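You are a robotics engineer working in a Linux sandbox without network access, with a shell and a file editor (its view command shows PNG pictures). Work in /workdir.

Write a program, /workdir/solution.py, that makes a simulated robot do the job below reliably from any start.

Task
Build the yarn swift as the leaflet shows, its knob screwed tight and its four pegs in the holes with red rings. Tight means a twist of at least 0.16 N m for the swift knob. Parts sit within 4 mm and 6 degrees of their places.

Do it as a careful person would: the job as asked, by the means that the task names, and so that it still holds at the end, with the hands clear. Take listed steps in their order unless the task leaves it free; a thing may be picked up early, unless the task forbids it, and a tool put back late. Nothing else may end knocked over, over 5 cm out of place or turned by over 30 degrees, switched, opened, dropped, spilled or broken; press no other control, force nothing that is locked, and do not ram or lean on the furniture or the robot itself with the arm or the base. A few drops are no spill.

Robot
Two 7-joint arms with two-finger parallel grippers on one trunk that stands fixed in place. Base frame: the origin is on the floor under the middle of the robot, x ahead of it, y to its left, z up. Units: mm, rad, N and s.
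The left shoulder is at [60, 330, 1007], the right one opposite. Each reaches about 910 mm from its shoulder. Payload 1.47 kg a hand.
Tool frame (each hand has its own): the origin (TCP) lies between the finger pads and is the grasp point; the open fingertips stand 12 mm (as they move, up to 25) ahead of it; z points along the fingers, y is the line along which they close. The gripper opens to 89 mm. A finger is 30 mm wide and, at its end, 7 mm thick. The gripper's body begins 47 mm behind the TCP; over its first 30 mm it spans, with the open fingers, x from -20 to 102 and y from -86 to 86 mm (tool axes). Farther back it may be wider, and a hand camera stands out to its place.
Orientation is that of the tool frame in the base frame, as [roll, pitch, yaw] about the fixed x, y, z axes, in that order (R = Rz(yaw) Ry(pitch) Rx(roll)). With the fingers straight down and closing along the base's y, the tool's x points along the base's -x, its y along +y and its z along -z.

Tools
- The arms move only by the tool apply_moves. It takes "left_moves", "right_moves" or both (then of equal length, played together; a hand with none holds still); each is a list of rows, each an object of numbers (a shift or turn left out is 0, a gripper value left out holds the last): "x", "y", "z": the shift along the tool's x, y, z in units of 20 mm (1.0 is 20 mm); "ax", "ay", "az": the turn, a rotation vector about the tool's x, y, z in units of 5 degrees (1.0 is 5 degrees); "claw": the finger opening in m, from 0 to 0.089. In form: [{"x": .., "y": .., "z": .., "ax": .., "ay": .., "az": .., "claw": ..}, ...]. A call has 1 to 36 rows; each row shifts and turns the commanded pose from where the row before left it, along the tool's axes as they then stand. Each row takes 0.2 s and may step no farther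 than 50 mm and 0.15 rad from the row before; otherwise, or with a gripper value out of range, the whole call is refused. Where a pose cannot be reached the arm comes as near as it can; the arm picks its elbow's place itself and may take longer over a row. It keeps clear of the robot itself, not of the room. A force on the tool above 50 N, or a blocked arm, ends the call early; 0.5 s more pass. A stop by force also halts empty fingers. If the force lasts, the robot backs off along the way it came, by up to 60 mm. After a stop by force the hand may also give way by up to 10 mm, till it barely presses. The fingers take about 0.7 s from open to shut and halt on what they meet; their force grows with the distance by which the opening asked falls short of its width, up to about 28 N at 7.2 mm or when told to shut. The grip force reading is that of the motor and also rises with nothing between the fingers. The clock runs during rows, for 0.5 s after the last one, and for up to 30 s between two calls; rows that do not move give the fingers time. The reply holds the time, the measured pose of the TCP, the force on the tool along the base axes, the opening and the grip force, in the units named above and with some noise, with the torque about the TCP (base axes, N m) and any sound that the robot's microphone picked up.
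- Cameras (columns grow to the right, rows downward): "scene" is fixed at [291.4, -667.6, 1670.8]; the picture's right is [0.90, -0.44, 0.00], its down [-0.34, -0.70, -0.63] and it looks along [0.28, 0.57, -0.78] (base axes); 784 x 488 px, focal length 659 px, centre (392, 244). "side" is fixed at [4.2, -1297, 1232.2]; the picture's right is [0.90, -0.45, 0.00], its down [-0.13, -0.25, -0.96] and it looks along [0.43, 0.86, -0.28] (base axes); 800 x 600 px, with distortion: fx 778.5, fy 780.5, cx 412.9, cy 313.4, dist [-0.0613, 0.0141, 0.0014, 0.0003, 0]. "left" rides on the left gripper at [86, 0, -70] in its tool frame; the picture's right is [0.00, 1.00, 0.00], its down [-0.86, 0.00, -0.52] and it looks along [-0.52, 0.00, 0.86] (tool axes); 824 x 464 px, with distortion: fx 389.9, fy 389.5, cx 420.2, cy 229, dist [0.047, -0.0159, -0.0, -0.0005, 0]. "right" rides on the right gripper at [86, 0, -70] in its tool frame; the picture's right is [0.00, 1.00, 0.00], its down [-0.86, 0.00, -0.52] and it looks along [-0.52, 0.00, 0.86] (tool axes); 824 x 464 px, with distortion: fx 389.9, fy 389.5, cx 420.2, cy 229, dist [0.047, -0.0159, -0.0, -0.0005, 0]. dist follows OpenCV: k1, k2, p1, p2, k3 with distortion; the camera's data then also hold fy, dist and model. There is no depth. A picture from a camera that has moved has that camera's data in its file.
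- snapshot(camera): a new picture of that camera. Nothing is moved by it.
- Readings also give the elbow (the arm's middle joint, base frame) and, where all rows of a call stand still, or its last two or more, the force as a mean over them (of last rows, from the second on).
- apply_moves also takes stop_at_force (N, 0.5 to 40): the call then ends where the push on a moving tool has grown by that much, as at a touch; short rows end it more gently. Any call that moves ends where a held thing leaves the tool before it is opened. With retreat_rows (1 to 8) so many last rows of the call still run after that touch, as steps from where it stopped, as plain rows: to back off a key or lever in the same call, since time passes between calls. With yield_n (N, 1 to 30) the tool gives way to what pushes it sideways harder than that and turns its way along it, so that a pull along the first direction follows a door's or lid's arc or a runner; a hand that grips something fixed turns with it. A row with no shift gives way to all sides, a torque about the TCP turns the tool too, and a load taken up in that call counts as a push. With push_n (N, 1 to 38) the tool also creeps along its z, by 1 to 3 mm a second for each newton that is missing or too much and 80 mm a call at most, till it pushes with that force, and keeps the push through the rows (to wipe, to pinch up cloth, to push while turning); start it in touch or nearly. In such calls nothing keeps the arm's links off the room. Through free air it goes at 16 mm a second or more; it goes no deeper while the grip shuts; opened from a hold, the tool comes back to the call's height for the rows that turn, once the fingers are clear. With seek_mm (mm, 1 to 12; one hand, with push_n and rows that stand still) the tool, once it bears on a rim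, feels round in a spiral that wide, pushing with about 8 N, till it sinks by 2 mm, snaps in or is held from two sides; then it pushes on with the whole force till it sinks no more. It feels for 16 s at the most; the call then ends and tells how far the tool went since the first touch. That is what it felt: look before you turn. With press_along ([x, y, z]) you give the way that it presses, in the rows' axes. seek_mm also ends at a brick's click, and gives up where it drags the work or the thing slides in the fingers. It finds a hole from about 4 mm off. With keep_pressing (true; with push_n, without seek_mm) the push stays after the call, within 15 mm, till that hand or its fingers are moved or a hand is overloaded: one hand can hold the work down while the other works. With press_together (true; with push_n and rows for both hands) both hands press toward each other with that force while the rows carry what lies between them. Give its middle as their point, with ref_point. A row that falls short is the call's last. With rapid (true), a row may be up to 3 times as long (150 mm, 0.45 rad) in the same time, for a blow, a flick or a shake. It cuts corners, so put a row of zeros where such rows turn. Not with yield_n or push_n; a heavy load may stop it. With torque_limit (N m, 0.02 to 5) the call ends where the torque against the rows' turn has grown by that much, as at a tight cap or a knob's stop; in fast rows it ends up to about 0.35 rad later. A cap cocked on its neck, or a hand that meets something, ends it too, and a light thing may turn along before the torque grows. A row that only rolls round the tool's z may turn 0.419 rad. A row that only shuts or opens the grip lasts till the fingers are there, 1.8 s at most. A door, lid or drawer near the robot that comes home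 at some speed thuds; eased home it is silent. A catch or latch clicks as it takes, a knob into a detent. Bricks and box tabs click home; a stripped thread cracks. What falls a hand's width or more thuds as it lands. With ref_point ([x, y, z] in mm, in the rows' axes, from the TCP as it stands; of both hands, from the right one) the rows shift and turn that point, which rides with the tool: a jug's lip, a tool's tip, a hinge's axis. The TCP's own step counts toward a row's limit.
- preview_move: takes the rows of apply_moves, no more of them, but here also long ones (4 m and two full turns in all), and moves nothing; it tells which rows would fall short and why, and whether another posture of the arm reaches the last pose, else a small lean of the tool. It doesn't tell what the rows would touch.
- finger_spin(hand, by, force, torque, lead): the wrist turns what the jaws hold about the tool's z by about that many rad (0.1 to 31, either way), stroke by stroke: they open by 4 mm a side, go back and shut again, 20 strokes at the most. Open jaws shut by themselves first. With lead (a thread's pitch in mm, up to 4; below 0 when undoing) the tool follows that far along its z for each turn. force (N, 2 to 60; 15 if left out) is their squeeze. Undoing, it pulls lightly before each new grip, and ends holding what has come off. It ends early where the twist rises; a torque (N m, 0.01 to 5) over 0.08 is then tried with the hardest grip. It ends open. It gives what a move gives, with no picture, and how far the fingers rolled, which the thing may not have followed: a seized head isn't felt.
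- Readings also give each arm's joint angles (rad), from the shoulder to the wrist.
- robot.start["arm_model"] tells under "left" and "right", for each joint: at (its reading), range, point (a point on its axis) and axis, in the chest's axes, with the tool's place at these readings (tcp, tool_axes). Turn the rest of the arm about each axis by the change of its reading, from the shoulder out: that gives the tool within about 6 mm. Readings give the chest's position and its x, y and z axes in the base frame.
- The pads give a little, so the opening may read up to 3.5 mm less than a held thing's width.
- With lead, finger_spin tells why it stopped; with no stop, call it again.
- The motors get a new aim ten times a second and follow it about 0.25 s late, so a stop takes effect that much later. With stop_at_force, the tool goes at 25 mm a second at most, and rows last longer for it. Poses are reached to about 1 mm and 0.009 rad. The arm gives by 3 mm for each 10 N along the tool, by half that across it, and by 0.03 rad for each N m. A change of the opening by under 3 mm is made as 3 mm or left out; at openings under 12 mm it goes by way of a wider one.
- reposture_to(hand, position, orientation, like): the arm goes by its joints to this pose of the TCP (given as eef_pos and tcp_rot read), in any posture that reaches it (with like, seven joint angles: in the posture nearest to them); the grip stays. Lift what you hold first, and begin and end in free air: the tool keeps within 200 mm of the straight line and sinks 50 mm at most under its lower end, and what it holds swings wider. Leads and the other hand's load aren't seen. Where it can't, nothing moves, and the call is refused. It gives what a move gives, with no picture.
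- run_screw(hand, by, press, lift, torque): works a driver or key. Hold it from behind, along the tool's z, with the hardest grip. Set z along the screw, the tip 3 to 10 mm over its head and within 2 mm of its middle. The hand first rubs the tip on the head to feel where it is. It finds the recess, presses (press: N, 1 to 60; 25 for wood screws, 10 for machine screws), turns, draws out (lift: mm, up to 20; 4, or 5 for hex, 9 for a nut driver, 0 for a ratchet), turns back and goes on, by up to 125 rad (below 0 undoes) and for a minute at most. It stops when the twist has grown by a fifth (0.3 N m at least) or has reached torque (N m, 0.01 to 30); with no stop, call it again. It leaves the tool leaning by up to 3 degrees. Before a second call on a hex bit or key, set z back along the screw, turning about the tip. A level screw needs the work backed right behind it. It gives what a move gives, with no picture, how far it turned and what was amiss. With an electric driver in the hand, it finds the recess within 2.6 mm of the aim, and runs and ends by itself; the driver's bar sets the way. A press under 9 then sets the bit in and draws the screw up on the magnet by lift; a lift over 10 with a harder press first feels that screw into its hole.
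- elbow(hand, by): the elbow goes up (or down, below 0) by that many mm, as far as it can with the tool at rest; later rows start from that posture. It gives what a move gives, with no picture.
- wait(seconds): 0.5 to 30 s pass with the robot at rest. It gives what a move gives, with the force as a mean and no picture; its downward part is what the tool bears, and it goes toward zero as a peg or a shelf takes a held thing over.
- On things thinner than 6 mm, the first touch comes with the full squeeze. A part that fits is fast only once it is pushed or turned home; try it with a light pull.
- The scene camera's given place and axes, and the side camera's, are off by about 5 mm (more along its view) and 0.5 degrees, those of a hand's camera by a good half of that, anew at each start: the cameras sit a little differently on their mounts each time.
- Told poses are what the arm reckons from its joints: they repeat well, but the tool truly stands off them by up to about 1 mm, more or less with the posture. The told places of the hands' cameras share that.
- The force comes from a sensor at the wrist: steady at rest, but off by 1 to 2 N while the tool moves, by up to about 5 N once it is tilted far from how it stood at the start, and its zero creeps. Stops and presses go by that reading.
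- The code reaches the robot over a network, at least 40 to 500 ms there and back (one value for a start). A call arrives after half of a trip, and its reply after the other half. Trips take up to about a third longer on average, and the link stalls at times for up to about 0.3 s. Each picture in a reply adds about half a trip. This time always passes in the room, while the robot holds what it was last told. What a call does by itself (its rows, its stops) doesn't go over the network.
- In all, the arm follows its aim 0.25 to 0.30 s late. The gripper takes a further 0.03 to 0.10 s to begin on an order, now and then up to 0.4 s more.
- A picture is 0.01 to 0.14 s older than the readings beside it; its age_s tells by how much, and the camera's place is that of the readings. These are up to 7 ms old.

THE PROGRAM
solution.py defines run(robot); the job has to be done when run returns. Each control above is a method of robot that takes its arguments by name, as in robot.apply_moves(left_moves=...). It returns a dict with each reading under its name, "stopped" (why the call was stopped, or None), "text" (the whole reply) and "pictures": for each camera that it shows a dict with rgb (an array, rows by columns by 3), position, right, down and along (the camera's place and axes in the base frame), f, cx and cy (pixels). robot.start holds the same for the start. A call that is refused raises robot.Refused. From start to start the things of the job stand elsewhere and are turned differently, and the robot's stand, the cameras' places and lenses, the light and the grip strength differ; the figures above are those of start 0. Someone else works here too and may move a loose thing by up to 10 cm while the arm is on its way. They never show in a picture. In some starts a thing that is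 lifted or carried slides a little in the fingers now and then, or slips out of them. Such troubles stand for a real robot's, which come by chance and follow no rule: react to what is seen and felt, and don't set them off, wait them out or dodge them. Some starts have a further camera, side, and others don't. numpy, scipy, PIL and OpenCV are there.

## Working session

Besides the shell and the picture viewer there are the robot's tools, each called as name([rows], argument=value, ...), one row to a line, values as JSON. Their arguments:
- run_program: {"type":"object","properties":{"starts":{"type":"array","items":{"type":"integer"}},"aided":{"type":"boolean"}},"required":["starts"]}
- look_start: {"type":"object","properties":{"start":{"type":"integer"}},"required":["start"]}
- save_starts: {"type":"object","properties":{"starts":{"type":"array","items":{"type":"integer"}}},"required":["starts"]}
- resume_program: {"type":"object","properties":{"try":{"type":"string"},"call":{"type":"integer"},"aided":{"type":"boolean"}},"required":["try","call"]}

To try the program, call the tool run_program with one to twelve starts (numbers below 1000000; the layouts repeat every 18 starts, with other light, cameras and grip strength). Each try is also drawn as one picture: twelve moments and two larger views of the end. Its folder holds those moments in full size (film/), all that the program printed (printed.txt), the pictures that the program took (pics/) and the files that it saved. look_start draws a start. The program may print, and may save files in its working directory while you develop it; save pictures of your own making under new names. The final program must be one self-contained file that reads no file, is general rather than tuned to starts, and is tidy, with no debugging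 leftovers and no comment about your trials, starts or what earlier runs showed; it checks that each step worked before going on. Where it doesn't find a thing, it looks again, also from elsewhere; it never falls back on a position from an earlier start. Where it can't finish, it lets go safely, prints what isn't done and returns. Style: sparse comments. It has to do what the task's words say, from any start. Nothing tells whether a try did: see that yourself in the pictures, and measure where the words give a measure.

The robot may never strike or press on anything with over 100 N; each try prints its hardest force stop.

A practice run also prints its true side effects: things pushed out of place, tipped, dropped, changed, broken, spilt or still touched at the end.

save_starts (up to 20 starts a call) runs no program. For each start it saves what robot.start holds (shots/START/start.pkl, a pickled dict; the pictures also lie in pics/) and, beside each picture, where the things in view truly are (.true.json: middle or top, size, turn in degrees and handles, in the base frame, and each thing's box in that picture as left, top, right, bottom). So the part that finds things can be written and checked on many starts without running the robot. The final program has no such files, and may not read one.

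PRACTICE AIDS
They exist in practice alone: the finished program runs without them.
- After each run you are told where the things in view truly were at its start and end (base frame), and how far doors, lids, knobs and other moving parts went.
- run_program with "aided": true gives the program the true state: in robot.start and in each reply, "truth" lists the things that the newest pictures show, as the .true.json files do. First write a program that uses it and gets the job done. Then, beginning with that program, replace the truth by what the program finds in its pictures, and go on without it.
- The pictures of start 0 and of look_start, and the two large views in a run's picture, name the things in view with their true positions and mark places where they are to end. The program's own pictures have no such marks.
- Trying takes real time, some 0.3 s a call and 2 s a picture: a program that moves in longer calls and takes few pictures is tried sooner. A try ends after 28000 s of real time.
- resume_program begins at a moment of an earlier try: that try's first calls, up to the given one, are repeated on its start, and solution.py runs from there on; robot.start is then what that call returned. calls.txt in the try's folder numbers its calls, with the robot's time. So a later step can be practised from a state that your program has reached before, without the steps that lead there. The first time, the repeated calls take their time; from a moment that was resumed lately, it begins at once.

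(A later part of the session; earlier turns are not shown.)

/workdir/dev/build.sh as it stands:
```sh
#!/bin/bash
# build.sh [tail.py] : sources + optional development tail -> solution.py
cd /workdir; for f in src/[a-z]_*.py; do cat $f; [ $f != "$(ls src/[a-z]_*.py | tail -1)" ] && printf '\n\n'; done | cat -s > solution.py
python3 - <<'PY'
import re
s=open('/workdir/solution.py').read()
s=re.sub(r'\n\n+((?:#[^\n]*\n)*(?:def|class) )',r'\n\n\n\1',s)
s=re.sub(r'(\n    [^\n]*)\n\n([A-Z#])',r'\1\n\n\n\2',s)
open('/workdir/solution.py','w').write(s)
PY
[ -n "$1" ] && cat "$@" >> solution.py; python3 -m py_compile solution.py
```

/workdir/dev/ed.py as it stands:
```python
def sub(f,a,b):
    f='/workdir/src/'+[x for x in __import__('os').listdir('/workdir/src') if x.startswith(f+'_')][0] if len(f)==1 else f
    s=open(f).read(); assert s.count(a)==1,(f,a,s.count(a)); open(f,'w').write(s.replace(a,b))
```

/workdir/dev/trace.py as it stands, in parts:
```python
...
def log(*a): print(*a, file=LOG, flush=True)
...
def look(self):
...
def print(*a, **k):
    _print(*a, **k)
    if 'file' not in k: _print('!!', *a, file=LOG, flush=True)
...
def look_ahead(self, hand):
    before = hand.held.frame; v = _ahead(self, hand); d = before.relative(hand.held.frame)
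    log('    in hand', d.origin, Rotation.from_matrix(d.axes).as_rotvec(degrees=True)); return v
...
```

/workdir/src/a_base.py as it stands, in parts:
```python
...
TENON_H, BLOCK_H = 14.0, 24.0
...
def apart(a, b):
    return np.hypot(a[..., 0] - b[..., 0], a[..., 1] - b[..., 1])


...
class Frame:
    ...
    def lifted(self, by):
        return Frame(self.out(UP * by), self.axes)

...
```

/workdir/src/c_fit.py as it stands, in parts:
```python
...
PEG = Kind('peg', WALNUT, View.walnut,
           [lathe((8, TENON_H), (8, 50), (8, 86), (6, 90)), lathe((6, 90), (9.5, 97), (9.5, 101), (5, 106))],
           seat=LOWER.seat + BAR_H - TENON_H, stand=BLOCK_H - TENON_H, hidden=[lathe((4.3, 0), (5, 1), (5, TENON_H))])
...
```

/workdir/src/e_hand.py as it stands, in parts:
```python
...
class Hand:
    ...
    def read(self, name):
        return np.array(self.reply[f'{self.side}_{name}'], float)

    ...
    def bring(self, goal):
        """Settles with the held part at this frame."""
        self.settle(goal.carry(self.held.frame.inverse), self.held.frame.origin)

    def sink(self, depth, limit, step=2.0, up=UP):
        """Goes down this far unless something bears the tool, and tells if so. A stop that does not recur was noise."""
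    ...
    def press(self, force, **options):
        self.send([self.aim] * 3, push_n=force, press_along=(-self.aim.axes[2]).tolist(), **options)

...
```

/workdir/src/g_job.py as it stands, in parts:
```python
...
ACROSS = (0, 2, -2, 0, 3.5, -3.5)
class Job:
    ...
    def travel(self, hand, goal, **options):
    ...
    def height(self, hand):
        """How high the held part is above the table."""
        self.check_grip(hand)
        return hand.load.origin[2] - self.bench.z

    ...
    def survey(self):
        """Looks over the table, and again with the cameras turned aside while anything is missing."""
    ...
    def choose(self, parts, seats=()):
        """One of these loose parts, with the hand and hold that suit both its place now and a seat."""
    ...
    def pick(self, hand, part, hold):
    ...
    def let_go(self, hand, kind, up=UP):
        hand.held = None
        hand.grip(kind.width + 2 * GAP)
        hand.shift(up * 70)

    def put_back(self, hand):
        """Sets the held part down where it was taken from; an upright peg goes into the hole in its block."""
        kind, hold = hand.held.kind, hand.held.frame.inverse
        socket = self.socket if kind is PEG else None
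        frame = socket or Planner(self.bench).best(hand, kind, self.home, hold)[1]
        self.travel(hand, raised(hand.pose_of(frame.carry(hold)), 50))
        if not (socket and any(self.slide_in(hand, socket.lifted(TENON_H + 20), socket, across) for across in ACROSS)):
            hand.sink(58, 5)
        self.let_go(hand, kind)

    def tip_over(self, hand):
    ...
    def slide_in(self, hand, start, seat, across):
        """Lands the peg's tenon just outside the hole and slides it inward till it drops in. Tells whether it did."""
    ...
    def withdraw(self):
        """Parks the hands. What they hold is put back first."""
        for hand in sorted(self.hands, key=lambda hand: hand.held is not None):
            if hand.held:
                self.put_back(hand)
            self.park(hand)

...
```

```bash
cd /workdir && for d in runs/055*; do echo -n "$d: "; awk '/^> put_back/{pb=1;n=0} /^> slide_in/{n++} /^> let_go/{if(pb)printf "%d ",n; pb=0}' $d/trace.txt; echo; done; grep -n -e '^> put_back' -e '^!!' runs/055_start127/trace.txt | head -8; n=$(grep -n '^> put_back' runs/055_start127/trace.txt | sed -n 3p | cut -d: -f1); sed -n "$((n-48)),$((n+100))p" runs/055_start127/trace.txt | grep -v -e '  fit' -e agree -e 'fake' | sed "s/ hand)//; s/{'stop_at_force': \([0-9]*\)}/S\1/; s/  */ /g; s/\[ /[/g" | cut -c1-130
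```

```text
runs/055_start110: 1 3 4 1 
runs/055_start114: 1 3 3 6 
runs/055_start116: 1 1 1 4 
runs/055_start119: 1 3 1 3 
runs/055_start121: 1 4 1 1 
runs/055_start127: 1 1 6 
107:!! Setback: the bearing ring is not between the fingers.
411:!! Setback: the swift is not where it was.
412:> put_back right (after call 238)
575:!! Setback: the swift is not where it was.
576:> put_back right (after call 345)
724:!! Setback: the swift is not where it was.
725:> put_back right (after call 442)
1128:!! Setback: no peg is seen lying about.
 pic 71 call 419 j [0.2 -0.1 0.1 2.3 0. 0.9 0.1]
> add peg (after call 419)
> pick right (after call 419)
 #420 851s r [465.1 -288.4 885.3] F [-0.1 -0.6 -0.5] op 32.6 
 pic 72 call 422 j [0. -0.1 0.1 2.4 0. 0.8 1.1]
 #423 854s r [465.2 -288.4 885.5] F [-0.4 -0.5 -0.1] op 32.6 
 #424 855s r [464.7 -289.3 885.6] F [-0.4 -0.4 -0.1] op 32.6 
 #425 863s r [463.9 -288.9 812.9] F [-0.1 -0.5 0.1] op 32.6 S6 
 #426 865s r [464. -288.8 803.3] F [-0.4 -0.2 0. ] op 32.6 S6 
 pic 73 call 428 j [0. 0.1 0.1 2.5 -0. 0.6 1.2]
 #429 868s r [464. -288.8 803.4] F [-0.4 -0.3 0.1] op 15.7 
 #430 870s r [464. -288.8 833.5] F [-0.2 -0.3 -0.2] op 15.7 
> present right (after call 430)
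 #431 875s r [452.3 -53.9 896.6] F [-0.4 -0.3 -0.5] op 15.7 
 pic 74 call 433 held swift peg off(tool) [-0.1 -0.2 -0. ] tilt 0 j [0.3 0.1 0.3 2.1 -0. 0.9 -0.1]
 in hand [-0. -0.4 -0. ] [0. 0. -0.]
 #434 878s r [452. -53.5 931.9] F [-0.6 -0.3 0.2] op 15.7 
 pic 75 call 436 held swift peg off(tool) [0.5 -0.8 -0. ] tilt 0 j [0.3 0.1 0.3 2.1 -0. 1. -0.1]
 in hand [-0. 0.3 -0. ] [0. 0. -0.]
 #437 881s r [452.6 -54. 967.4] F [-0.7 -0.6 0.3] op 15.7 
 pic 76 call 439 held swift peg off(tool) [0.6 0.2 -0.5] tilt 0 j [0.3 0. 0.3 2. -0. 1.1 -0.1]
 in hand [-0. -0.1 -0. ] [-0. -0. -0.]
 #440 884s r [452.6 -54.2 1002. ] F [-0.6 -0.6 0.2] op 15.7 
 pic 77 call 442 held swift peg off(tool) [0.7 -0.1 0.1] tilt 0 j [0.3 0. 0.3 1.9 -0. 1.2 -0.1]
 in hand [-0. -0. -0.] [0. -0. -0.]
!! Setback: the swift is not where it was.
> put_back right (after call 442)
 #443 890s r [463.2 -288.5 851.1] F [-0.4 -0.2 0.1] op 15.7 
> slide_in right (after call 443)
 #444 892s r [465.5 -291.2 835.2] F [0.1 -0.3 -0.3] op 15.7 
 #445 893s r [465.3 -291.2 837.5] F [-0.3 -0.4 -0.1] op 15.7 
 #446 894s r [465.3 -291.2 837.4] F [-0.3 -0.3 -0.2] op 15.7 
 #447 898s r [466. -291.2 817.4] F [-2.7 -0.4 6.5] op 15.7 S6 row 14 (right: FORCE 
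 #449 900s r [466.1 -291.1 817.3] F [-1.2 -0.4 2.6] op 15.7 
 #450 901s r [465.7 -290.7 817.3] F [-0.2 -1.3 2.6] op 15.7 
 #451 903s r [465.6 -290.5 817.3] F [0. -1.2 2.8] op 15.7 
 #452 904s r [464.9 -289. 816.3] F [-0.4 -0.5 0.2] op 15.7 
 #453 905s r [465.3 -289.1 816.2] F [-0.8 -0.4 0.1] op 15.7 S4 row 2 (right: FORCE 
 #454 906s r [465. -289.2 815.9] F [-0.9 -0.5 -0.2] op 15.7 S4 row 3 (right: FORCE 
 #455 908s r [465.1 -289.4 836. ] F [-0.6 -0.5 -0.4] op 15.7 
> slide_in right (after call 455)
 #456 910s r [467.7 -290. 837.2] F [-0.6 -0.3 -0.4] op 15.7 
 #457 913s r [468. -289.8 817.3] F [-0.9 -0.7 0.6] op 15.7 S6 row 13 (right: FORCE 
 #459 915s r [468.1 -289.8 817.3] F [-1.4 -0.7 2.5] op 15.7 
 #460 917s r [467.9 -289.6 817.3] F [-0.9 -1.1 2.4] op 15.7 
 #461 918s r [467.7 -289.3 817.3] F [-0.1 -1.6 2.5] op 15.7 
 #462 919s r [467.3 -288.8 817.3] F [0. -1.7 2.5] op 15.7 
 #463 920s r [466.9 -288.1 817.4] F [0. -1.7 2.6] op 15.7 
 #464 922s r [466.4 -287.1 817.3] F [0.1 -1.6 2.6] op 15.7 
 #465 923s r [465.7 -286.2 817. ] F [0.1 -1.5 2.6] op 15.7 
 #466 924s r [465.6 -285.9 816.9] F [-0.3 -1.2 2.8] op 15.7 
 #467 926s r [464.9 -285.2 817.1] F [0. -1.3 2.5] op 15.7 
 #468 927s r [464.8 -285.1 817.1] F [-0.3 -0.9 2.6] op 15.7 
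 #469 928s r [463.9 -283.7 816.6] F [-0.7 -1.5 1.6] op 15.7 
 #470 929s r [464. -283.9 816.5] F [-0.8 -0.7 0. ] op 15.7 S4 row 3 (right: FORCE 
 #471 930s r [464.1 -283.9 816.5] F [-1. -0.7 0.5] op 15.7 S4 row 3 (right: FORCE 
 #472 932s r [464.6 -283.9 836.3] F [-1.1 -0.3 0. ] op 15.7 
> slide_in right (after call 472)
 #473 934s r [464.7 -291.5 837. ] F [-0.7 -0.5 -0.1] op 15.7 
 #474 935s r [464.9 -292.8 837.2] F [-0.6 -0.3 -0.2] op 15.7 
 #475 936s r [464.2 -292.3 837.2] F [-0.7 -0.3 -0.1] op 15.7 
 #476 940s r [463.9 -292.9 817.4] F [-1. -0.3 0.4] op 15.7 S6 row 13 (right: FORCE 
 #478 942s r [464.1 -292.9 817.4] F [-1.4 -0.3 2.4] op 15.7 
 #479 943s r [463.8 -292.5 817.4] F [-0.6 -1. 2.4] op 15.7 
 #480 945s r [463.8 -292.2 817.3] F [-0.2 -1.1 2.5] op 15.7 
 #481 946s r [463.2 -291.6 817.4] F [-0. -1.3 2.4] op 15.7 
 #482 947s r [462.6 -290.8 817.3] F [0.1 -1.3 2.5] op 15.7 
 #483 948s r [462.2 -290.1 817.1] F [0.1 -1.2 2.5] op 15.7 
 #484 950s r [461.8 -289.2 817.1] F [0.2 -1.2 2.6] op 15.7 
 #485 951s r [461.7 -289. 817.1] F [0. -0.8 2.6] op 15.7 
 #486 952s r [461.2 -287.7 816.9] F [-0.7 -1.7 3. ] op 15.7 
 #487 954s r [460.9 -287.4 816.9] F [-0.6 -1.1 2.3] op 15.7 
 #488 955s r [460.3 -286.7 817. ] F [-0.6 -0.6 0.3] op 15.7 
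 #489 956s r [460.5 -286.7 817. ] F [-0.7 -0.5 0. ] op 15.7 S4 row 3 (right: FORCE 
 #490 957s r [460.5 -286.6 816.9] F [-1.1 -0.5 0.4] op 15.7 S4 row 3 (right: FORCE 
 #491 959s r [460.8 -287.1 837. ] F [-0.6 -0.3 0. ] op 15.7 
> slide_in right (after call 491)
 #492 960s r [466.2 -291.9 837.3] F [-0.7 -0.6 -0.1] op 15.7 
 #493 962s r [466.1 -290.5 837. ] F [-0.7 -0.3 -0.1] op 15.7 
 #494 963s r [466.2 -292.2 838. ] F [-0.7 -0.3 -0.2] op 15.7 
 #495 966s r [466.7 -291.9 817.2] F [-1.6 0.3 4.3] op 15.7 S6 
 #496 968s r [466.8 -291.5 817.2] F [-1.4 -1.2 4.2] op 15.7 
 #497 969s r [466.5 -290.7 817. ] F [-0.7 -1.4 3.9] op 15.7 
 #498 970s r [465.8 -290.3 816.9] F [-0.4 -1.3 3.7] op 15.7 
 #499 972s r [466. -290. 816.9] F [-1. -1.3 4. ] op 15.7 
 #500 973s r [465.4 -289.4 816.8] F [0.3 -1. 3.1] op 15.7 
 #501 974s r [464.9 -288.3 816.9] F [-0.3 -1.4 3.5] op 15.7 
 #502 976s r [464.8 -288.2 816.9] F [-0.6 -1. 3.6] op 15.7 
 #503 977s r [464.4 -287.1 816.5] F [-0.6 -1.3 3.5] op 15.7 
 #504 978s r [464.3 -286.9 816.4] F [-0.6 -0.9 3.5] op 15.7 
 #505 979s r [463.3 -286.2 816.4] F [0.5 -0.7 3. ] op 15.7 
 #506 981s r [463.3 -285.5 816.1] F [-0.8 -1. 4. ] op 15.7 
 #507 982s r [462.1 -284.2 816.1] F [0.3 -1.2 2. ] op 15.7 
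 #508 983s r [461.6 -284.2 816.2] F [-0.9 -0.5 1.2] op 15.7 S4 row 2 (right: FORCE 
 #509 984s r [461.7 -284.2 816.2] F [-1. -0.2 0.5] op 15.7 S4 row 3 (right: FORCE 
 #510 986s r [461.8 -284.6 835.8] F [-0.7 -0.2 -0.1] op 15.7 
> slide_in right (after call 510)
 #511 988s r [468.8 -289.9 838.1] F [-0.7 -0.5 -0. ] op 15.7 
 #512 991s r [469. -289.6 816.1] F [-0.9 -0.3 -0.1] op 15.7 S6 
 #513 992s r [469.3 -289.6 816. ] F [-0.9 -0.2 2.1] op 15.7 
 #514 994s r [469.2 -289.6 816. ] F [-0.5 -0.2 2.6] op 15.7 
 #515 995s r [468.7 -289.1 815.6] F [-0. -0.9 2.6] op 15.7 
 #516 996s r [467.8 -288.4 815.3] F [0.1 -0.9 2.6] op 15.7 
 #517 997s r [467.1 -287.6 815.2] F [0.2 -0.8 2.6] op 15.7 
 #518 999s r [467. -287.6 815.2] F [-0.1 -0.6 2.6] op 15.7 
 #519 1000s r [466.6 -286.5 815.1] F [-0.4 -1.1 2.2] op 15.7 
 #520 1001s r [466.9 -285.4 815.2] F [-0.7 -0.7 0.4] op 15.7 
 #521 1002s r [466.9 -285.4 815.3] F [-0.7 -0.6 0. ] op 15.7 S4 row 2 (right: FORCE 
 #522 1004s r [466.6 -285.6 815.2] F [-1.1 -0.5 0.4] op 15.7 S4 row 3 (right: FORCE 
 #523 1006s r [466.5 -286. 834.6] F [-0.8 -0.3 -0.2] op 15.7 
> slide_in right (after call 523)
 #524 1007s r [462.8 -293.3 838.2] F [-0.8 -0.4 -0.1] op 15.7 
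 #525 1010s r [463.2 -293.2 815.5] F [-0.6 -0.3 -0.1] op 15.7 S6 
 #526 1012s r [463.4 -293.2 815.1] F [-0.7 -0.3 1.2] op 15.7 
 #527 1013s r [463.2 -293.4 815.1] F [-0.2 0.7 2.4] op 15.7 
 #528 1014s r [462.8 -292.9 814.8] F [0.2 -0.7 2.5] op 15.7 
 #529 1016s r [462.6 -292.7 814.8] F [-0.1 -0.6 2.7] op 15.7 
 #530 1017s r [461.7 -292. 814.5] F [0.2 -0.9 2.5] op 15.7 
 #531 1018s r [461.3 -291.3 814.5] F [0.3 -0.9 2.4] op 15.7 
 #532 1020s r [461.3 -291.3 814.5] F [-0.2 -0.4 2.5] op 15.7 
 #533 1021s r [461.1 -290. 814.4] F [-0.7 -1.1 0.7] op 15.7 
 #534 1022s r [461.3 -289.9 814.4] F [-0.9 0. 0.3] op 15.7 S4 row 3 (right: FORCE 
 #535 1023s r [461.2 -289.8 814.4] F [-0.9 -0.2 0.8] op 15.7 S4 row 3 (right: FORCE 
 #536 1025s r [460.7 -289.8 834.5] F [-0.8 -0.3 -0.1] op 15.7 
 #537 1028s r [461.3 -289.5 814.4] F [-0.8 -0.1 0.7] op 15.7 S5 row 12 (right: FORCE 
 #538 1029s r [461.2 -289.5 814.4] F [-0.7 -0.4 0.6] op 15.7 S5 row 3 (right: FORCE 
> let_go right peg (after call 538)
```

```bash
cd /workdir && python3 - <<'E'
exec(open('dev/ed.py').read())
sub('g',"""        if not (socket and any(self.slide_in(hand, socket.lifted(TENON_H + 20), socket, across) for across in ACROSS)):
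            hand.sink(58, 5)
        self.let_go(hand, kind)
""","""        for _ in range(3 if socket else 0):
            hand.bring(socket.lifted(TENON_H + 6))
            hand.sink(TENON_H + 6, 4)
            if self.height(hand) > PEG.stand + 4:
                hand.press(8, seek_mm=3)
            if self.height(hand) < PEG.stand + 4:
                break
        hand.sink(self.height(hand) - kind.stand + 8, 5)
        self.let_go(hand, kind)
""")
E
cat > dev/x17.py <<'E'


# ---- development: take each peg, carry it to the swift, put it back ----
def build(self):
    bench = self.bench
    for rnd in range(2):
        self.withdraw(); self.survey()
        for part in [p for p in bench.loose if p.kind is PEG]:
            try:
                part, hand, hold, _ = self.choose([part])
                self.pick(hand, part, hold)
                self.travel(hand, np.r_[bench.swift.origin[:2], bench.z + 220, 0, 0, 0])
                self.look_ahead(hand)
                self.put_back(hand)
                bench.loose.append(part)
                self.look(hand)
                t = min((t for t in self.robot.truth if t['name'] == 'swift peg'), key=lambda t: apart(np.array(t['centre']), part.frame.origin))
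                log('!! back', t['centre'], t['tilt'], 'moved', np.array(t['centre'])[:2] - part.frame.origin[:2])
            except Exception as e:
                print('Setback', e)
    self.withdraw()
    return True
Job.build = build
E
dev/build.sh dev/trace.py dev/x17.py
```

```text
(no output)
```

run_program(starts=[114,127,116,121], aided=true)

```text
start 114: the program ran to its end; ended at 487 s after 292 calls; force stops 0; side effects: none; picture: runs/056_start114/film.png
truly, at the start (base frame, mm): swift base middle [472.0, -66.0, 758.0], turned -89.0 degrees; bearing ring middle [610.0, -35.0, 728.0], turned 104.0 degrees; lower swift arm middle [526.0, 219.0, 730.0], turned 179.0 degrees; upper swift arm middle [483.0, -318.0, 730.0], turned -20.0 degrees; swift peg middle [571.0, 130.0, 783.0], turned -126.0 degrees; swift peg middle [623.0, 93.0, 783.0], turned -126.0 degrees; swift peg middle [475.0, -187.0, 783.0], turned -95.0 degrees; swift peg middle [539.0, -192.0, 783.0], turned -95.0 degrees; swift knob middle [603.0, -106.0, 729.0], turned 20.0 degrees; peg block middle [507.0, -190.0, 732.0], turned -95.0 degrees; peg block middle [597.0, 112.0, 732.0], turned -126.0 degrees; braiding stand leg middle [580.0, -471.0, 821.0], turned -90.0 degrees; braiding stand leg middle [640.0, -471.0, 821.0], turned -90.0 degrees; braiding stand top middle [430.0, -505.0, 743.0], turned -90.0 degrees; rest block middle [430.0, -505.0, 727.0], turned -90.0 degrees; braiding stand leg middle [580.0, -539.0, 821.0], turned -90.0 degrees
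truly, at the end (base frame, mm): swift base middle [472.0, -66.0, 758.0], turned -89.0 degrees; bearing ring middle [610.0, -35.0, 728.0], turned 104.0 degrees; lower swift arm middle [526.0, 219.0, 730.0], turned 179.0 degrees; upper swift arm middle [483.0, -318.0, 730.0], turned -20.0 degrees; swift peg middle [569.0, 131.0, 783.0], turned -125.0 degrees; swift peg middle [622.0, 95.0, 783.0], turned -124.0 degrees; swift peg middle [475.0, -188.0, 783.0], turned -95.0 degrees; swift peg middle [539.0, -191.0, 783.0], turned -94.0 degrees; swift knob middle [603.0, -106.0, 729.0], turned 20.0 degrees; braiding stand leg middle [580.0, -471.0, 821.0], turned -90.0 degrees; braiding stand leg middle [580.0, -539.0, 821.0], turned -90.0 degrees; braiding stand top middle [430.0, -505.0, 743.0], turned -90.0 degrees; rest block middle [430.0, -505.0, 727.0], turned -90.0 degrees; braiding stand leg middle [640.0, -471.0, 821.0], turned -90.0 degrees; braiding stand leg middle [640.0, -539.0, 821.0], turned -90.0 degrees; leg block middle [610.0, -505.0, 733.0], turned -90.0 degrees
The swift is built, its knob is tight and its four pegs are in the red-ringed holes.

start 127: the program ran to its end; ended at 499 s after 292 calls; force stops 0; side effects: none; picture: runs/056_start127/film.png
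truly, at the start (base frame, mm): swift base middle [543.0, -128.0, 758.0], turned -10.0 degrees; bearing ring middle [343.0, -21.0, 728.0], turned -171.0 degrees; lower swift arm middle [472.0, 112.0, 730.0], turned 2.0 degrees; upper swift arm middle [538.0, -397.0, 730.0], turned -180.0 degrees; swift peg middle [441.0, 13.0, 783.0], turned -74.0 degrees; swift peg middle [502.0, 31.0, 783.0], turned -74.0 degrees; swift peg middle [465.0, -289.0, 783.0], turned -86.0 degrees; swift peg middle [528.0, -285.0, 783.0], turned -86.0 degrees; swift knob middle [361.0, -319.0, 729.0], turned 53.0 degrees; peg block middle [471.0, 22.0, 732.0], turned -74.0 degrees; peg block middle [497.0, -287.0, 732.0], turned -86.0 degrees; braiding stand leg middle [580.0, -571.0, 821.0], turned -90.0 degrees; braiding stand leg middle [640.0, -571.0, 821.0], turned -90.0 degrees; braiding stand top middle [430.0, -605.0, 743.0], turned -90.0 degrees; rest block middle [430.0, -605.0, 727.0], turned -90.0 degrees; braiding stand leg middle [580.0, -639.0, 821.0], turned -90.0 degrees
truly, at the end (base frame, mm): swift base middle [543.0, -128.0, 758.0], turned -10.0 degrees; bearing ring middle [343.0, -21.0, 728.0], turned -171.0 degrees; lower swift arm middle [472.0, 112.0, 730.0], turned 2.0 degrees; upper swift arm middle [538.0, -397.0, 730.0], turned -180.0 degrees; swift peg middle [441.0, 13.0, 783.0], turned -73.0 degrees; swift peg middle [502.0, 32.0, 783.0], turned -74.0 degrees; swift peg middle [465.0, -289.0, 783.0], turned -86.0 degrees; swift peg middle [529.0, -285.0, 783.0], turned -86.0 degrees; swift knob middle [361.0, -319.0, 729.0], turned 53.0 degrees; braiding stand leg middle [580.0, -571.0, 821.0], turned -90.0 degrees; braiding stand top middle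 [430.0, -605.0, 743.0], turned -90.0 degrees; braiding stand leg middle [580.0, -639.0, 821.0], turned -90.0 degrees; braiding stand leg middle [640.0, -571.0, 821.0], turned -90.0 degrees; rest block middle [430.0, -605.0, 727.0], turned -90.0 degrees; braiding stand leg middle [640.0, -639.0, 821.0], turned -90.0 degrees; peg block middle [496.0, -287.0, 732.0], turned -86.0 degrees
The swift is built, its knob is tight and its four pegs are in the red-ringed holes.

start 116: the program ran to its end; ended at 512 s after 290 calls; force stops 0; side effects: none; picture: runs/056_start116/film.png
truly, at the start (base frame, mm): swift base middle [427.0, 6.0, 758.0], turned 179.0 degrees; bearing ring middle [453.0, -135.0, 728.0], turned -89.0 degrees; lower swift arm middle [598.0, 152.0, 730.0], turned 0.0 degrees; upper swift arm middle [524.0, -347.0, 730.0], turned 157.0 degrees; swift peg middle [563.0, -66.0, 783.0], turned -58.0 degrees; swift peg middle [617.0, -32.0, 783.0], turned -58.0 degrees; swift peg middle [458.0, -200.0, 783.0], turned -88.0 degrees; swift peg middle [522.0, -198.0, 783.0], turned -88.0 degrees; swift knob middle [639.0, -169.0, 729.0], turned -37.0 degrees; peg block middle [490.0, -199.0, 732.0], turned -88.0 degrees; peg block middle [590.0, -49.0, 732.0], turned -58.0 degrees; braiding stand leg middle [630.0, -521.0, 821.0], turned -90.0 degrees
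truly, at the end (base frame, mm): swift base middle [427.0, 6.0, 758.0], turned 179.0 degrees; bearing ring middle [453.0, -135.0, 728.0], turned -89.0 degrees; lower swift arm middle [598.0, 152.0, 730.0], turned 0.0 degrees; upper swift arm middle [524.0, -347.0, 730.0], turned 157.0 degrees; swift peg middle [562.0, -69.0, 783.0], turned -64.0 degrees; swift peg middle [616.0, -36.0, 783.0], turned -58.0 degrees; swift peg middle [458.0, -200.0, 783.0], turned -88.0 degrees; swift peg middle [521.0, -198.0, 783.0], turned -89.0 degrees; swift knob middle [639.0, -169.0, 729.0], turned -37.0 degrees; braiding stand top middle [480.0, -555.0, 743.0], turned -90.0 degrees; braiding stand leg middle [630.0, -521.0, 821.0], turned -90.0 degrees; rest block middle [480.0, -555.0, 727.0], turned -90.0 degrees; braiding stand leg middle [630.0, -589.0, 821.0], turned -90.0 degrees; braiding stand leg middle [690.0, -521.0, 821.0], turned -90.0 degrees; braiding stand leg middle [690.0, -589.0, 821.0], turned -90.0 degrees; large counterweight middle [415.0, -730.0, 726.0], turned -90.0 degrees
The swift is built, its knob is tight and its four pegs are in the red-ringed holes.

start 121: the program ran to its end; ended at 508 s after 290 calls; force stops 0; side effects: none; picture: runs/056_start121/film.png
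truly, at the start (base frame, mm): swift base middle [570.0, 32.0, 758.0], turned -74.0 degrees; bearing ring middle [706.0, 91.0, 728.0], turned -126.0 degrees; lower swift arm middle [603.0, 293.0, 730.0], turned 0.0 degrees; upper swift arm middle [562.0, -236.0, 730.0], turned -179.0 degrees; swift peg middle [567.0, 221.0, 783.0], turned -113.0 degrees; swift peg middle [626.0, 197.0, 783.0], turned -113.0 degrees; swift peg middle [638.0, -111.0, 783.0], turned -92.0 degrees; swift peg middle [702.0, -113.0, 783.0], turned -92.0 degrees; swift knob middle [559.0, -107.0, 729.0], turned -2.0 degrees; peg block middle [596.0, 209.0, 732.0], turned -113.0 degrees; braiding stand leg middle [680.0, -371.0, 821.0], turned -90.0 degrees; braiding stand top middle [530.0, -405.0, 743.0], turned -90.0 degrees; peg block middle [670.0, -112.0, 732.0], turned -92.0 degrees; rest block middle [530.0, -405.0, 727.0], turned -90.0 degrees; braiding stand leg middle [680.0, -439.0, 821.0], turned -90.0 degrees; braiding stand leg middle [740.0, -371.0, 821.0], turned -90.0 degrees
truly, at the end (base frame, mm): swift base middle [570.0, 32.0, 758.0], turned -74.0 degrees; bearing ring middle [706.0, 91.0, 728.0], turned -126.0 degrees; lower swift arm middle [603.0, 293.0, 730.0], turned 0.0 degrees; upper swift arm middle [562.0, -236.0, 730.0], turned -179.0 degrees; swift peg middle [566.0, 220.0, 783.0], turned -105.0 degrees; swift peg middle [625.0, 195.0, 783.0], turned -108.0 degrees; swift peg middle [638.0, -110.0, 783.0], turned -92.0 degrees; swift peg middle [702.0, -113.0, 783.0], turned -93.0 degrees; swift knob middle [559.0, -107.0, 729.0], turned -2.0 degrees; braiding stand top middle [530.0, -405.0, 743.0], turned -90.0 degrees; large counterweight middle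 [465.0, -580.0, 726.0], turned -90.0 degrees; braiding stand leg middle [680.0, -439.0, 821.0], turned -90.0 degrees; braiding stand leg middle [680.0, -371.0, 821.0], turned -90.0 degrees; braiding stand leg middle [740.0, -439.0, 821.0], turned -90.0 degrees; braiding stand base middle [630.0, -625.0, 747.0], turned -90.0 degrees; braiding stand leg middle [740.0, -371.0, 821.0], turned -90.0 degrees
The swift is built, its knob is tight and its four pegs are in the red-ringed holes.
```

```bash
cd /workdir && for d in runs/056*; do echo "$d: "; awk '/^> put_back/{pb=1;n=0} /seek_mm/{n++} /^!! back/{print n, $0}' $d/trace.txt; done;  grep -h seek_mm runs/056*/trace.txt | sed "s/  */ /g" | cut -c1-330 | head -20
```

```text
runs/056_start114: 
0 !! back [570.0, 130.0, 783.0] 0 moved [-0.1  1.1]
0 !! back [623.0, 92.0, 783.0] 0 moved [1.1 0.7]
0 !! back [538.0, -192.0, 783.0] 0 moved [0.4 1.6]
0 !! back [475.0, -187.0, 783.0] 0 moved [1.3 1.7]
1 !! back [623.0, 94.0, 783.0] 0 moved [1.4 2.9]
1 !! back [569.0, 131.0, 783.0] 0 moved [-0.3  2.5]
0 !! back [539.0, -191.0, 783.0] 0 moved [2.7 1.8]
0 !! back [475.0, -188.0, 783.0] 0 moved [0.9 0.7]
runs/056_start116: 
0 !! back [563.0, -66.0, 783.0] 0 moved [-0.8 -1.3]
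0 !! back [617.0, -32.0, 783.0] 0 moved [-0.4 -0.6]
0 !! back [522.0, -198.0, 783.0] 0 moved [-1.2 -0.8]
0 !! back [458.0, -200.0, 783.0] 0 moved [-1.2 -0.7]
1 !! back [617.0, -34.0, 783.0] 0 moved [ 0.2 -1.1]
1 !! back [562.0, -69.0, 783.0] 0 moved [-1.1 -1.3]
0 !! back [522.0, -198.0, 783.0] 0 moved [-1.3  0.1]
0 !! back [458.0, -200.0, 783.0] 0 moved [0.3 1.9]
runs/056_start121: 
0 !! back [625.0, 196.0, 783.0] 0 moved [-0.5 -3.3]
0 !! back [567.0, 220.0, 783.0] 0 moved [ 0.1 -4.1]
0 !! back [702.0, -113.0, 783.0] 0 moved [ 0.1 -0.2]
0 !! back [638.0, -110.0, 783.0] 0 moved [0.1 0. ]
0 !! back [625.0, 195.0, 783.0] 0 moved [-0.8 -3.4]
0 !! back [702.0, -113.0, 783.0] 0 moved [ 0.8 -0.2]
0 !! back [638.0, -110.0, 783.0] 0 moved [ 0.  -0.6]
0 !! back [566.0, 220.0, 783.0] 0 moved [-0.7 -2.2]
runs/056_start127: 
0 !! back [502.0, 31.0, 783.0] 0 moved [-0.7 -0. ]
0 !! back [529.0, -285.0, 783.0] 0 moved [ 0.6 -0. ]
0 !! back [440.0, 13.0, 783.0] 0 moved [-1.  -0.3]
0 !! back [465.0, -289.0, 783.0] 0 moved [ 0.2 -0.1]
0 !! back [502.0, 32.0, 783.0] 0 moved [-1.1  0.4]
0 !! back [529.0, -285.0, 783.0] 0 moved [-0.5  0.2]
0 !! back [441.0, 13.0, 783.0] 0 moved [-0.5 -0.3]
0 !! back [465.0, -289.0, 783.0] 0 moved [-0.3  0.3]
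 #205 338s l [624.8 91.1 805.4] F [-2.2 -0.1 4.8] op 15.9 {'push_n': 8, 'seek_mm': 3} row 3 (left hand): it sank and bears again, or is held from two sides the left tool went since the first touch: [-0.1, 0.8, -12.7]
 #231 383s l [568.9 130.6 805.9] F [-2. -0.6 5.2] op 15.9 {'push_n': 8, 'seek_mm': 3} row 3 (left hand): it sank and bears again, or is held from two sides the left tool went since the first touch: [-1.8, 1.9, -13.0]
 #200 343s l [616.8 -35.6 804.4] F [-2.2 1.5 5.1] op 16.0 {'push_n': 8, 'seek_mm': 3} row 3 (left hand): it sank and bears again, or is held from two sides the left tool went since the first touch: [-1.0, -1.2, -12.9]
 #225 394s l [561. -70.4 805.1] F [-2.3 1.9 6.2] op 16.0 {'push_n': 8, 'seek_mm': 3} row 3 (left hand): it sank and bears again, or is held from two sides the left tool went since the first touch: [-3.5, -1.5, -13.3]
```

```bash
cd /workdir; ls; cat dev/build.sh; wc -l src/*.py; cat src/e_hand.py
```

```text
__pycache__
dev
old
pics
runs
shots
solution.py
src
start0
v
#!/bin/bash
# build.sh [tail.py] : sources + optional development tail -> solution.py
cd /workdir; for f in src/[a-z]_*.py; do cat $f; [ $f != "$(ls src/[a-z]_*.py | tail -1)" ] && printf '\n\n'; done | cat -s > solution.py
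python3 - <<'PY'
import re
s=open('/workdir/solution.py').read()
s=re.sub(r'\n\n+((?:#[^\n]*\n)*(?:def|class) )',r'\n\n\n\1',s)
s=re.sub(r'(\n    [^\n]*)\n\n([A-Z#])',r'\1\n\n\n\2',s)
open('/workdir/solution.py','w').write(s)
PY
[ -n "$1" ] && cat "$@" >> solution.py; python3 -m py_compile solution.py
  104 src/a_base.py
  120 src/b_view.py
  191 src/c_fit.py
  167 src/d_search.py
  172 src/e_hand.py
  244 src/f_bench.py
  427 src/g_job.py
 1425 total
def finger_bodies(opening):
    """Boxes round the fingers and their links, in the tool frame."""
    boxes, half, tip = ((2, -30, 12), (-22, -60, 20), (-46, -66, 42)), opening / 2, fingertips(opening)
    return [np.array(list(itertools.product((-18, 18), (side * (half - 2), side * (half + thick)), (tip + front, tip + back))))
            for side in (-1, 1) for front, back, thick in boxes]


def hand_points(opening):
    """Points on the underside of the fingers, the camera and the wrist, in the tool frame."""
    profile = ((0, fingertips(opening)), (7, fingertips(opening)), (14, 0), (27, -20), (41, -34))
    fingers = [(x, side * (opening / 2 + y), z) for x in (-15, 0, 15) for side in (-1, 1) for y, z in profile]
    body = list(itertools.product(np.linspace(-20, 102, 8), np.linspace(-45, 45, 6), [-47]))
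    return np.vstack([fingers, body, lathe((40, -75), (60, -80))[::2]])


def nearest_on(course, point):
    """The frame on this course that lies nearest to the point."""
    options = []
    for a, b in zip(course, course[1:]):
        line = b.origin - a.origin
        share = np.clip((point - a.origin) @ line / max(line @ line, 1e-9), 0, 1)
        turn = Rotation.from_matrix(a.axes.T @ b.axes).as_rotvec()
        options.append(Frame(a.origin + share * line, a.axes @ Rotation.from_rotvec(share * turn).as_matrix()))
    return min(options, key=lambda frame: np.linalg.norm(frame.origin - point))


class Hand:
    """One arm. A pose is the TCP's x, y, z, then heading, tilt and lean in degrees. A held part is given in the tool frame."""

    def __init__(self, robot, side):
        self.robot, self.side, self.sign = robot, side, 1 if side == 'left' else -1
        self.reply, self.camera, self.held = robot.start, Camera(), None
        self.shoulder = robot.start['chest position'] + np.array([60, 330 * self.sign, 0]) @ np.array(robot.start['chest axes'])
        self.aim = self.tool

    def read(self, name):
        return np.array(self.reply[f'{self.side}_{name}'], float)

    @property
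    def tool(self):
        return Frame(self.read('eef_pos'), Rotation.from_euler('xyz', self.read('tcp_rot')).as_matrix())

    @property
    def opening(self):
        return float(self.read('opening'))

    @property
    def force(self):
        return self.read('mean force' if self.side + '_mean force' in self.reply else 'contact_force')

    @property
    def load(self):
        """Where the held part is."""
        return self.tool.carry(self.held.frame)

    @property
    def pose(self):
        """The aim as a pose, its heading counted the way the wrist stands now."""
        return self.pose_of(self.aim, self.sign * np.degrees(self.read('joint angles')[6]))

    def pose_of(self, frame, wrist=0.0):
        """The frame, or a stack of frames, as poses."""
        axes, ahead = frame.axes, self.azimuth(frame.origin) + wrist
        tilt, lean = np.degrees([np.arcsin(axes[..., 2, 0]), np.arctan2(-axes[..., 2, 1], -axes[..., 2, 2])])
        return np.concatenate([frame.origin, np.stack([ahead + wrap(bearing(axes[..., 0]) - ahead), tilt, lean], -1)], -1)

    def azimuth(self, point):
        return bearing(point[..., :3] - self.shoulder)

    def spare(self, poses):
        """How much farther the arm could stretch at these poses."""
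        fingers, line = facing(*poses.T[3:])[..., 2], poses[:, :3] - self.shoulder
        return 649 - np.hypot(np.sum(line * fingers, 1) - 247, np.linalg.norm(np.cross(line, fingers), axis=1) - 76)

    def within_reach(self, poses):
        """The poses, drawn toward the shoulder where they lie too far out."""
        for _ in range(3):
            poses[:, :3] -= way(self.azimuth(poses)) * np.maximum(2 - self.spare(poses), 0)[:, None]
        return poses

    def send(self, frames, claw=None, **options):
        """Moves through the frames, one row each. Tells whether the move was cut short."""
        for first in range(0, len(frames), 36):
            course = [self.aim, *frames[first:first + 36]]
            rows = []
            for a, b in zip(course, course[1:]):
                step = a.relative(b)
                turn = Rotation.from_matrix(step.axes).as_rotvec(degrees=True)
                rows.append(dict(zip(('x', 'y', 'z', 'ax', 'ay', 'az'), np.r_[step.origin / 20, turn / 5].tolist())))
            if claw is not None:
                rows[0]['claw'] = claw / 1000
            self.reply = self.robot.apply_moves(**{self.side + '_moves': rows}, **options)
            if self.reply['stopped'] or 'push_n' in options or 'out of reach' in self.reply['text']:
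                self.aim = nearest_on(course, self.tool.origin) if 'on the row' in self.reply['text'] else self.tool
                return True
            self.aim = course[-1]
        return False

    def move(self, *poses, **options):
        frames, last = [], self.pose
        for pose in poses:
            change = np.asarray(pose, float) - last
            count = int(max(1, np.ceil(np.linalg.norm(change[:3]) / 40), np.ceil(np.linalg.norm(change[3:]) / 8)))
            frames += map(Frame.posed, self.within_reach(np.linspace(last, last + change, count + 1)[1:]))
            last = last + change
        return self.send(frames, **options)

    def shift(self, by, step=15.0, **options):
        """Moves straight and comes to rest."""
        count = int(max(1, np.ceil(np.linalg.norm(by) / step)))
        frames = [Frame(p, self.aim.axes) for p in np.linspace(self.aim.origin, self.aim.origin + by, count + 1)[1:]]
        return self.send(frames + frames[-1:] * 2, **options)

    def settle(self, goal, point=np.zeros(3)):
        """Goes to a frame close by, and makes up for what the readings say this point of the tool is still off."""
        pose = self.pose_of(goal)
        stopped = self.move(pose, pose, pose)
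        goal = self.aim
        for _ in range(2):
            shift = goal.out(point) - self.tool.out(point)
            turn = Rotation.from_matrix(goal.axes @ self.tool.axes.T).as_rotvec(degrees=True)
            shift, turn = shift * (np.abs(shift) > [0.6, 0.6, 1.5]), turn * (np.abs(turn) > [0.6, 0.6, 0.35])
            if stopped or not (shift.any() or turn.any()):
                break
            axes = Rotation.from_rotvec(-turn, degrees=True).as_matrix() @ goal.axes
            self.aim = Frame(goal.out(point) - shift - axes @ point, axes)
            stopped = self.move(pose, pose, pose)

    def bring(self, goal):
        """Settles with the held part at this frame."""
        self.settle(goal.carry(self.held.frame.inverse), self.held.frame.origin)

    def sink(self, depth, limit, step=2.0, up=UP):
        """Goes down this far unless something bears the tool, and tells if so. A stop that does not recur was noise."""
        end, stops = self.aim.origin @ up - depth, [np.inf]
        while self.shift(up * (end - self.aim.origin @ up), step, stop_at_force=limit):
            stops.append(self.tool.origin @ up)
            if stops[-1] > stops[-2] - 0.7 or 'as much as was asked' not in str(self.reply['stopped']):
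                return True
        return False

    def press(self, force, **options):
        self.send([self.aim] * 3, push_n=force, press_along=(-self.aim.axes[2]).tolist(), **options)

    def spin(self, **options):
        self.reply = self.robot.finger_spin(hand=self.side, **options)
        self.aim = self.tool

    def swing(self, pose):
        """Goes through free air by the joints, to a posture with the elbow up, if there is a way."""
        frame = Frame.posed(self.within_reach(np.array([pose], float))[0])
        ahead, heading = self.sign * np.radians([self.azimuth(frame.origin), pose[3]])
        posture = [-ahead, 0, 0, 2, 0, 1, heading - ahead]
        try:
            self.reply = self.robot.reposture_to(hand=self.side, position=frame.origin.tolist(), like=posture,
                                                 orientation=Rotation.from_matrix(frame.axes).as_euler('xyz').tolist())
        except self.robot.Refused:
            return
        self.aim = self.tool if self.reply['stopped'] else frame

    def grip(self, width):
        self.send([self.aim], claw=width)

    def rest(self):
        self.reply = self.robot.wait(seconds=0.5)

    def view(self, picture):
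        return View(picture, self.camera).behind(map(self.tool.out, finger_bodies(self.opening)))

    def look(self):
        self.rest()
        return self.view(self.robot.snapshot(camera=self.side)['pictures'][self.side])
```

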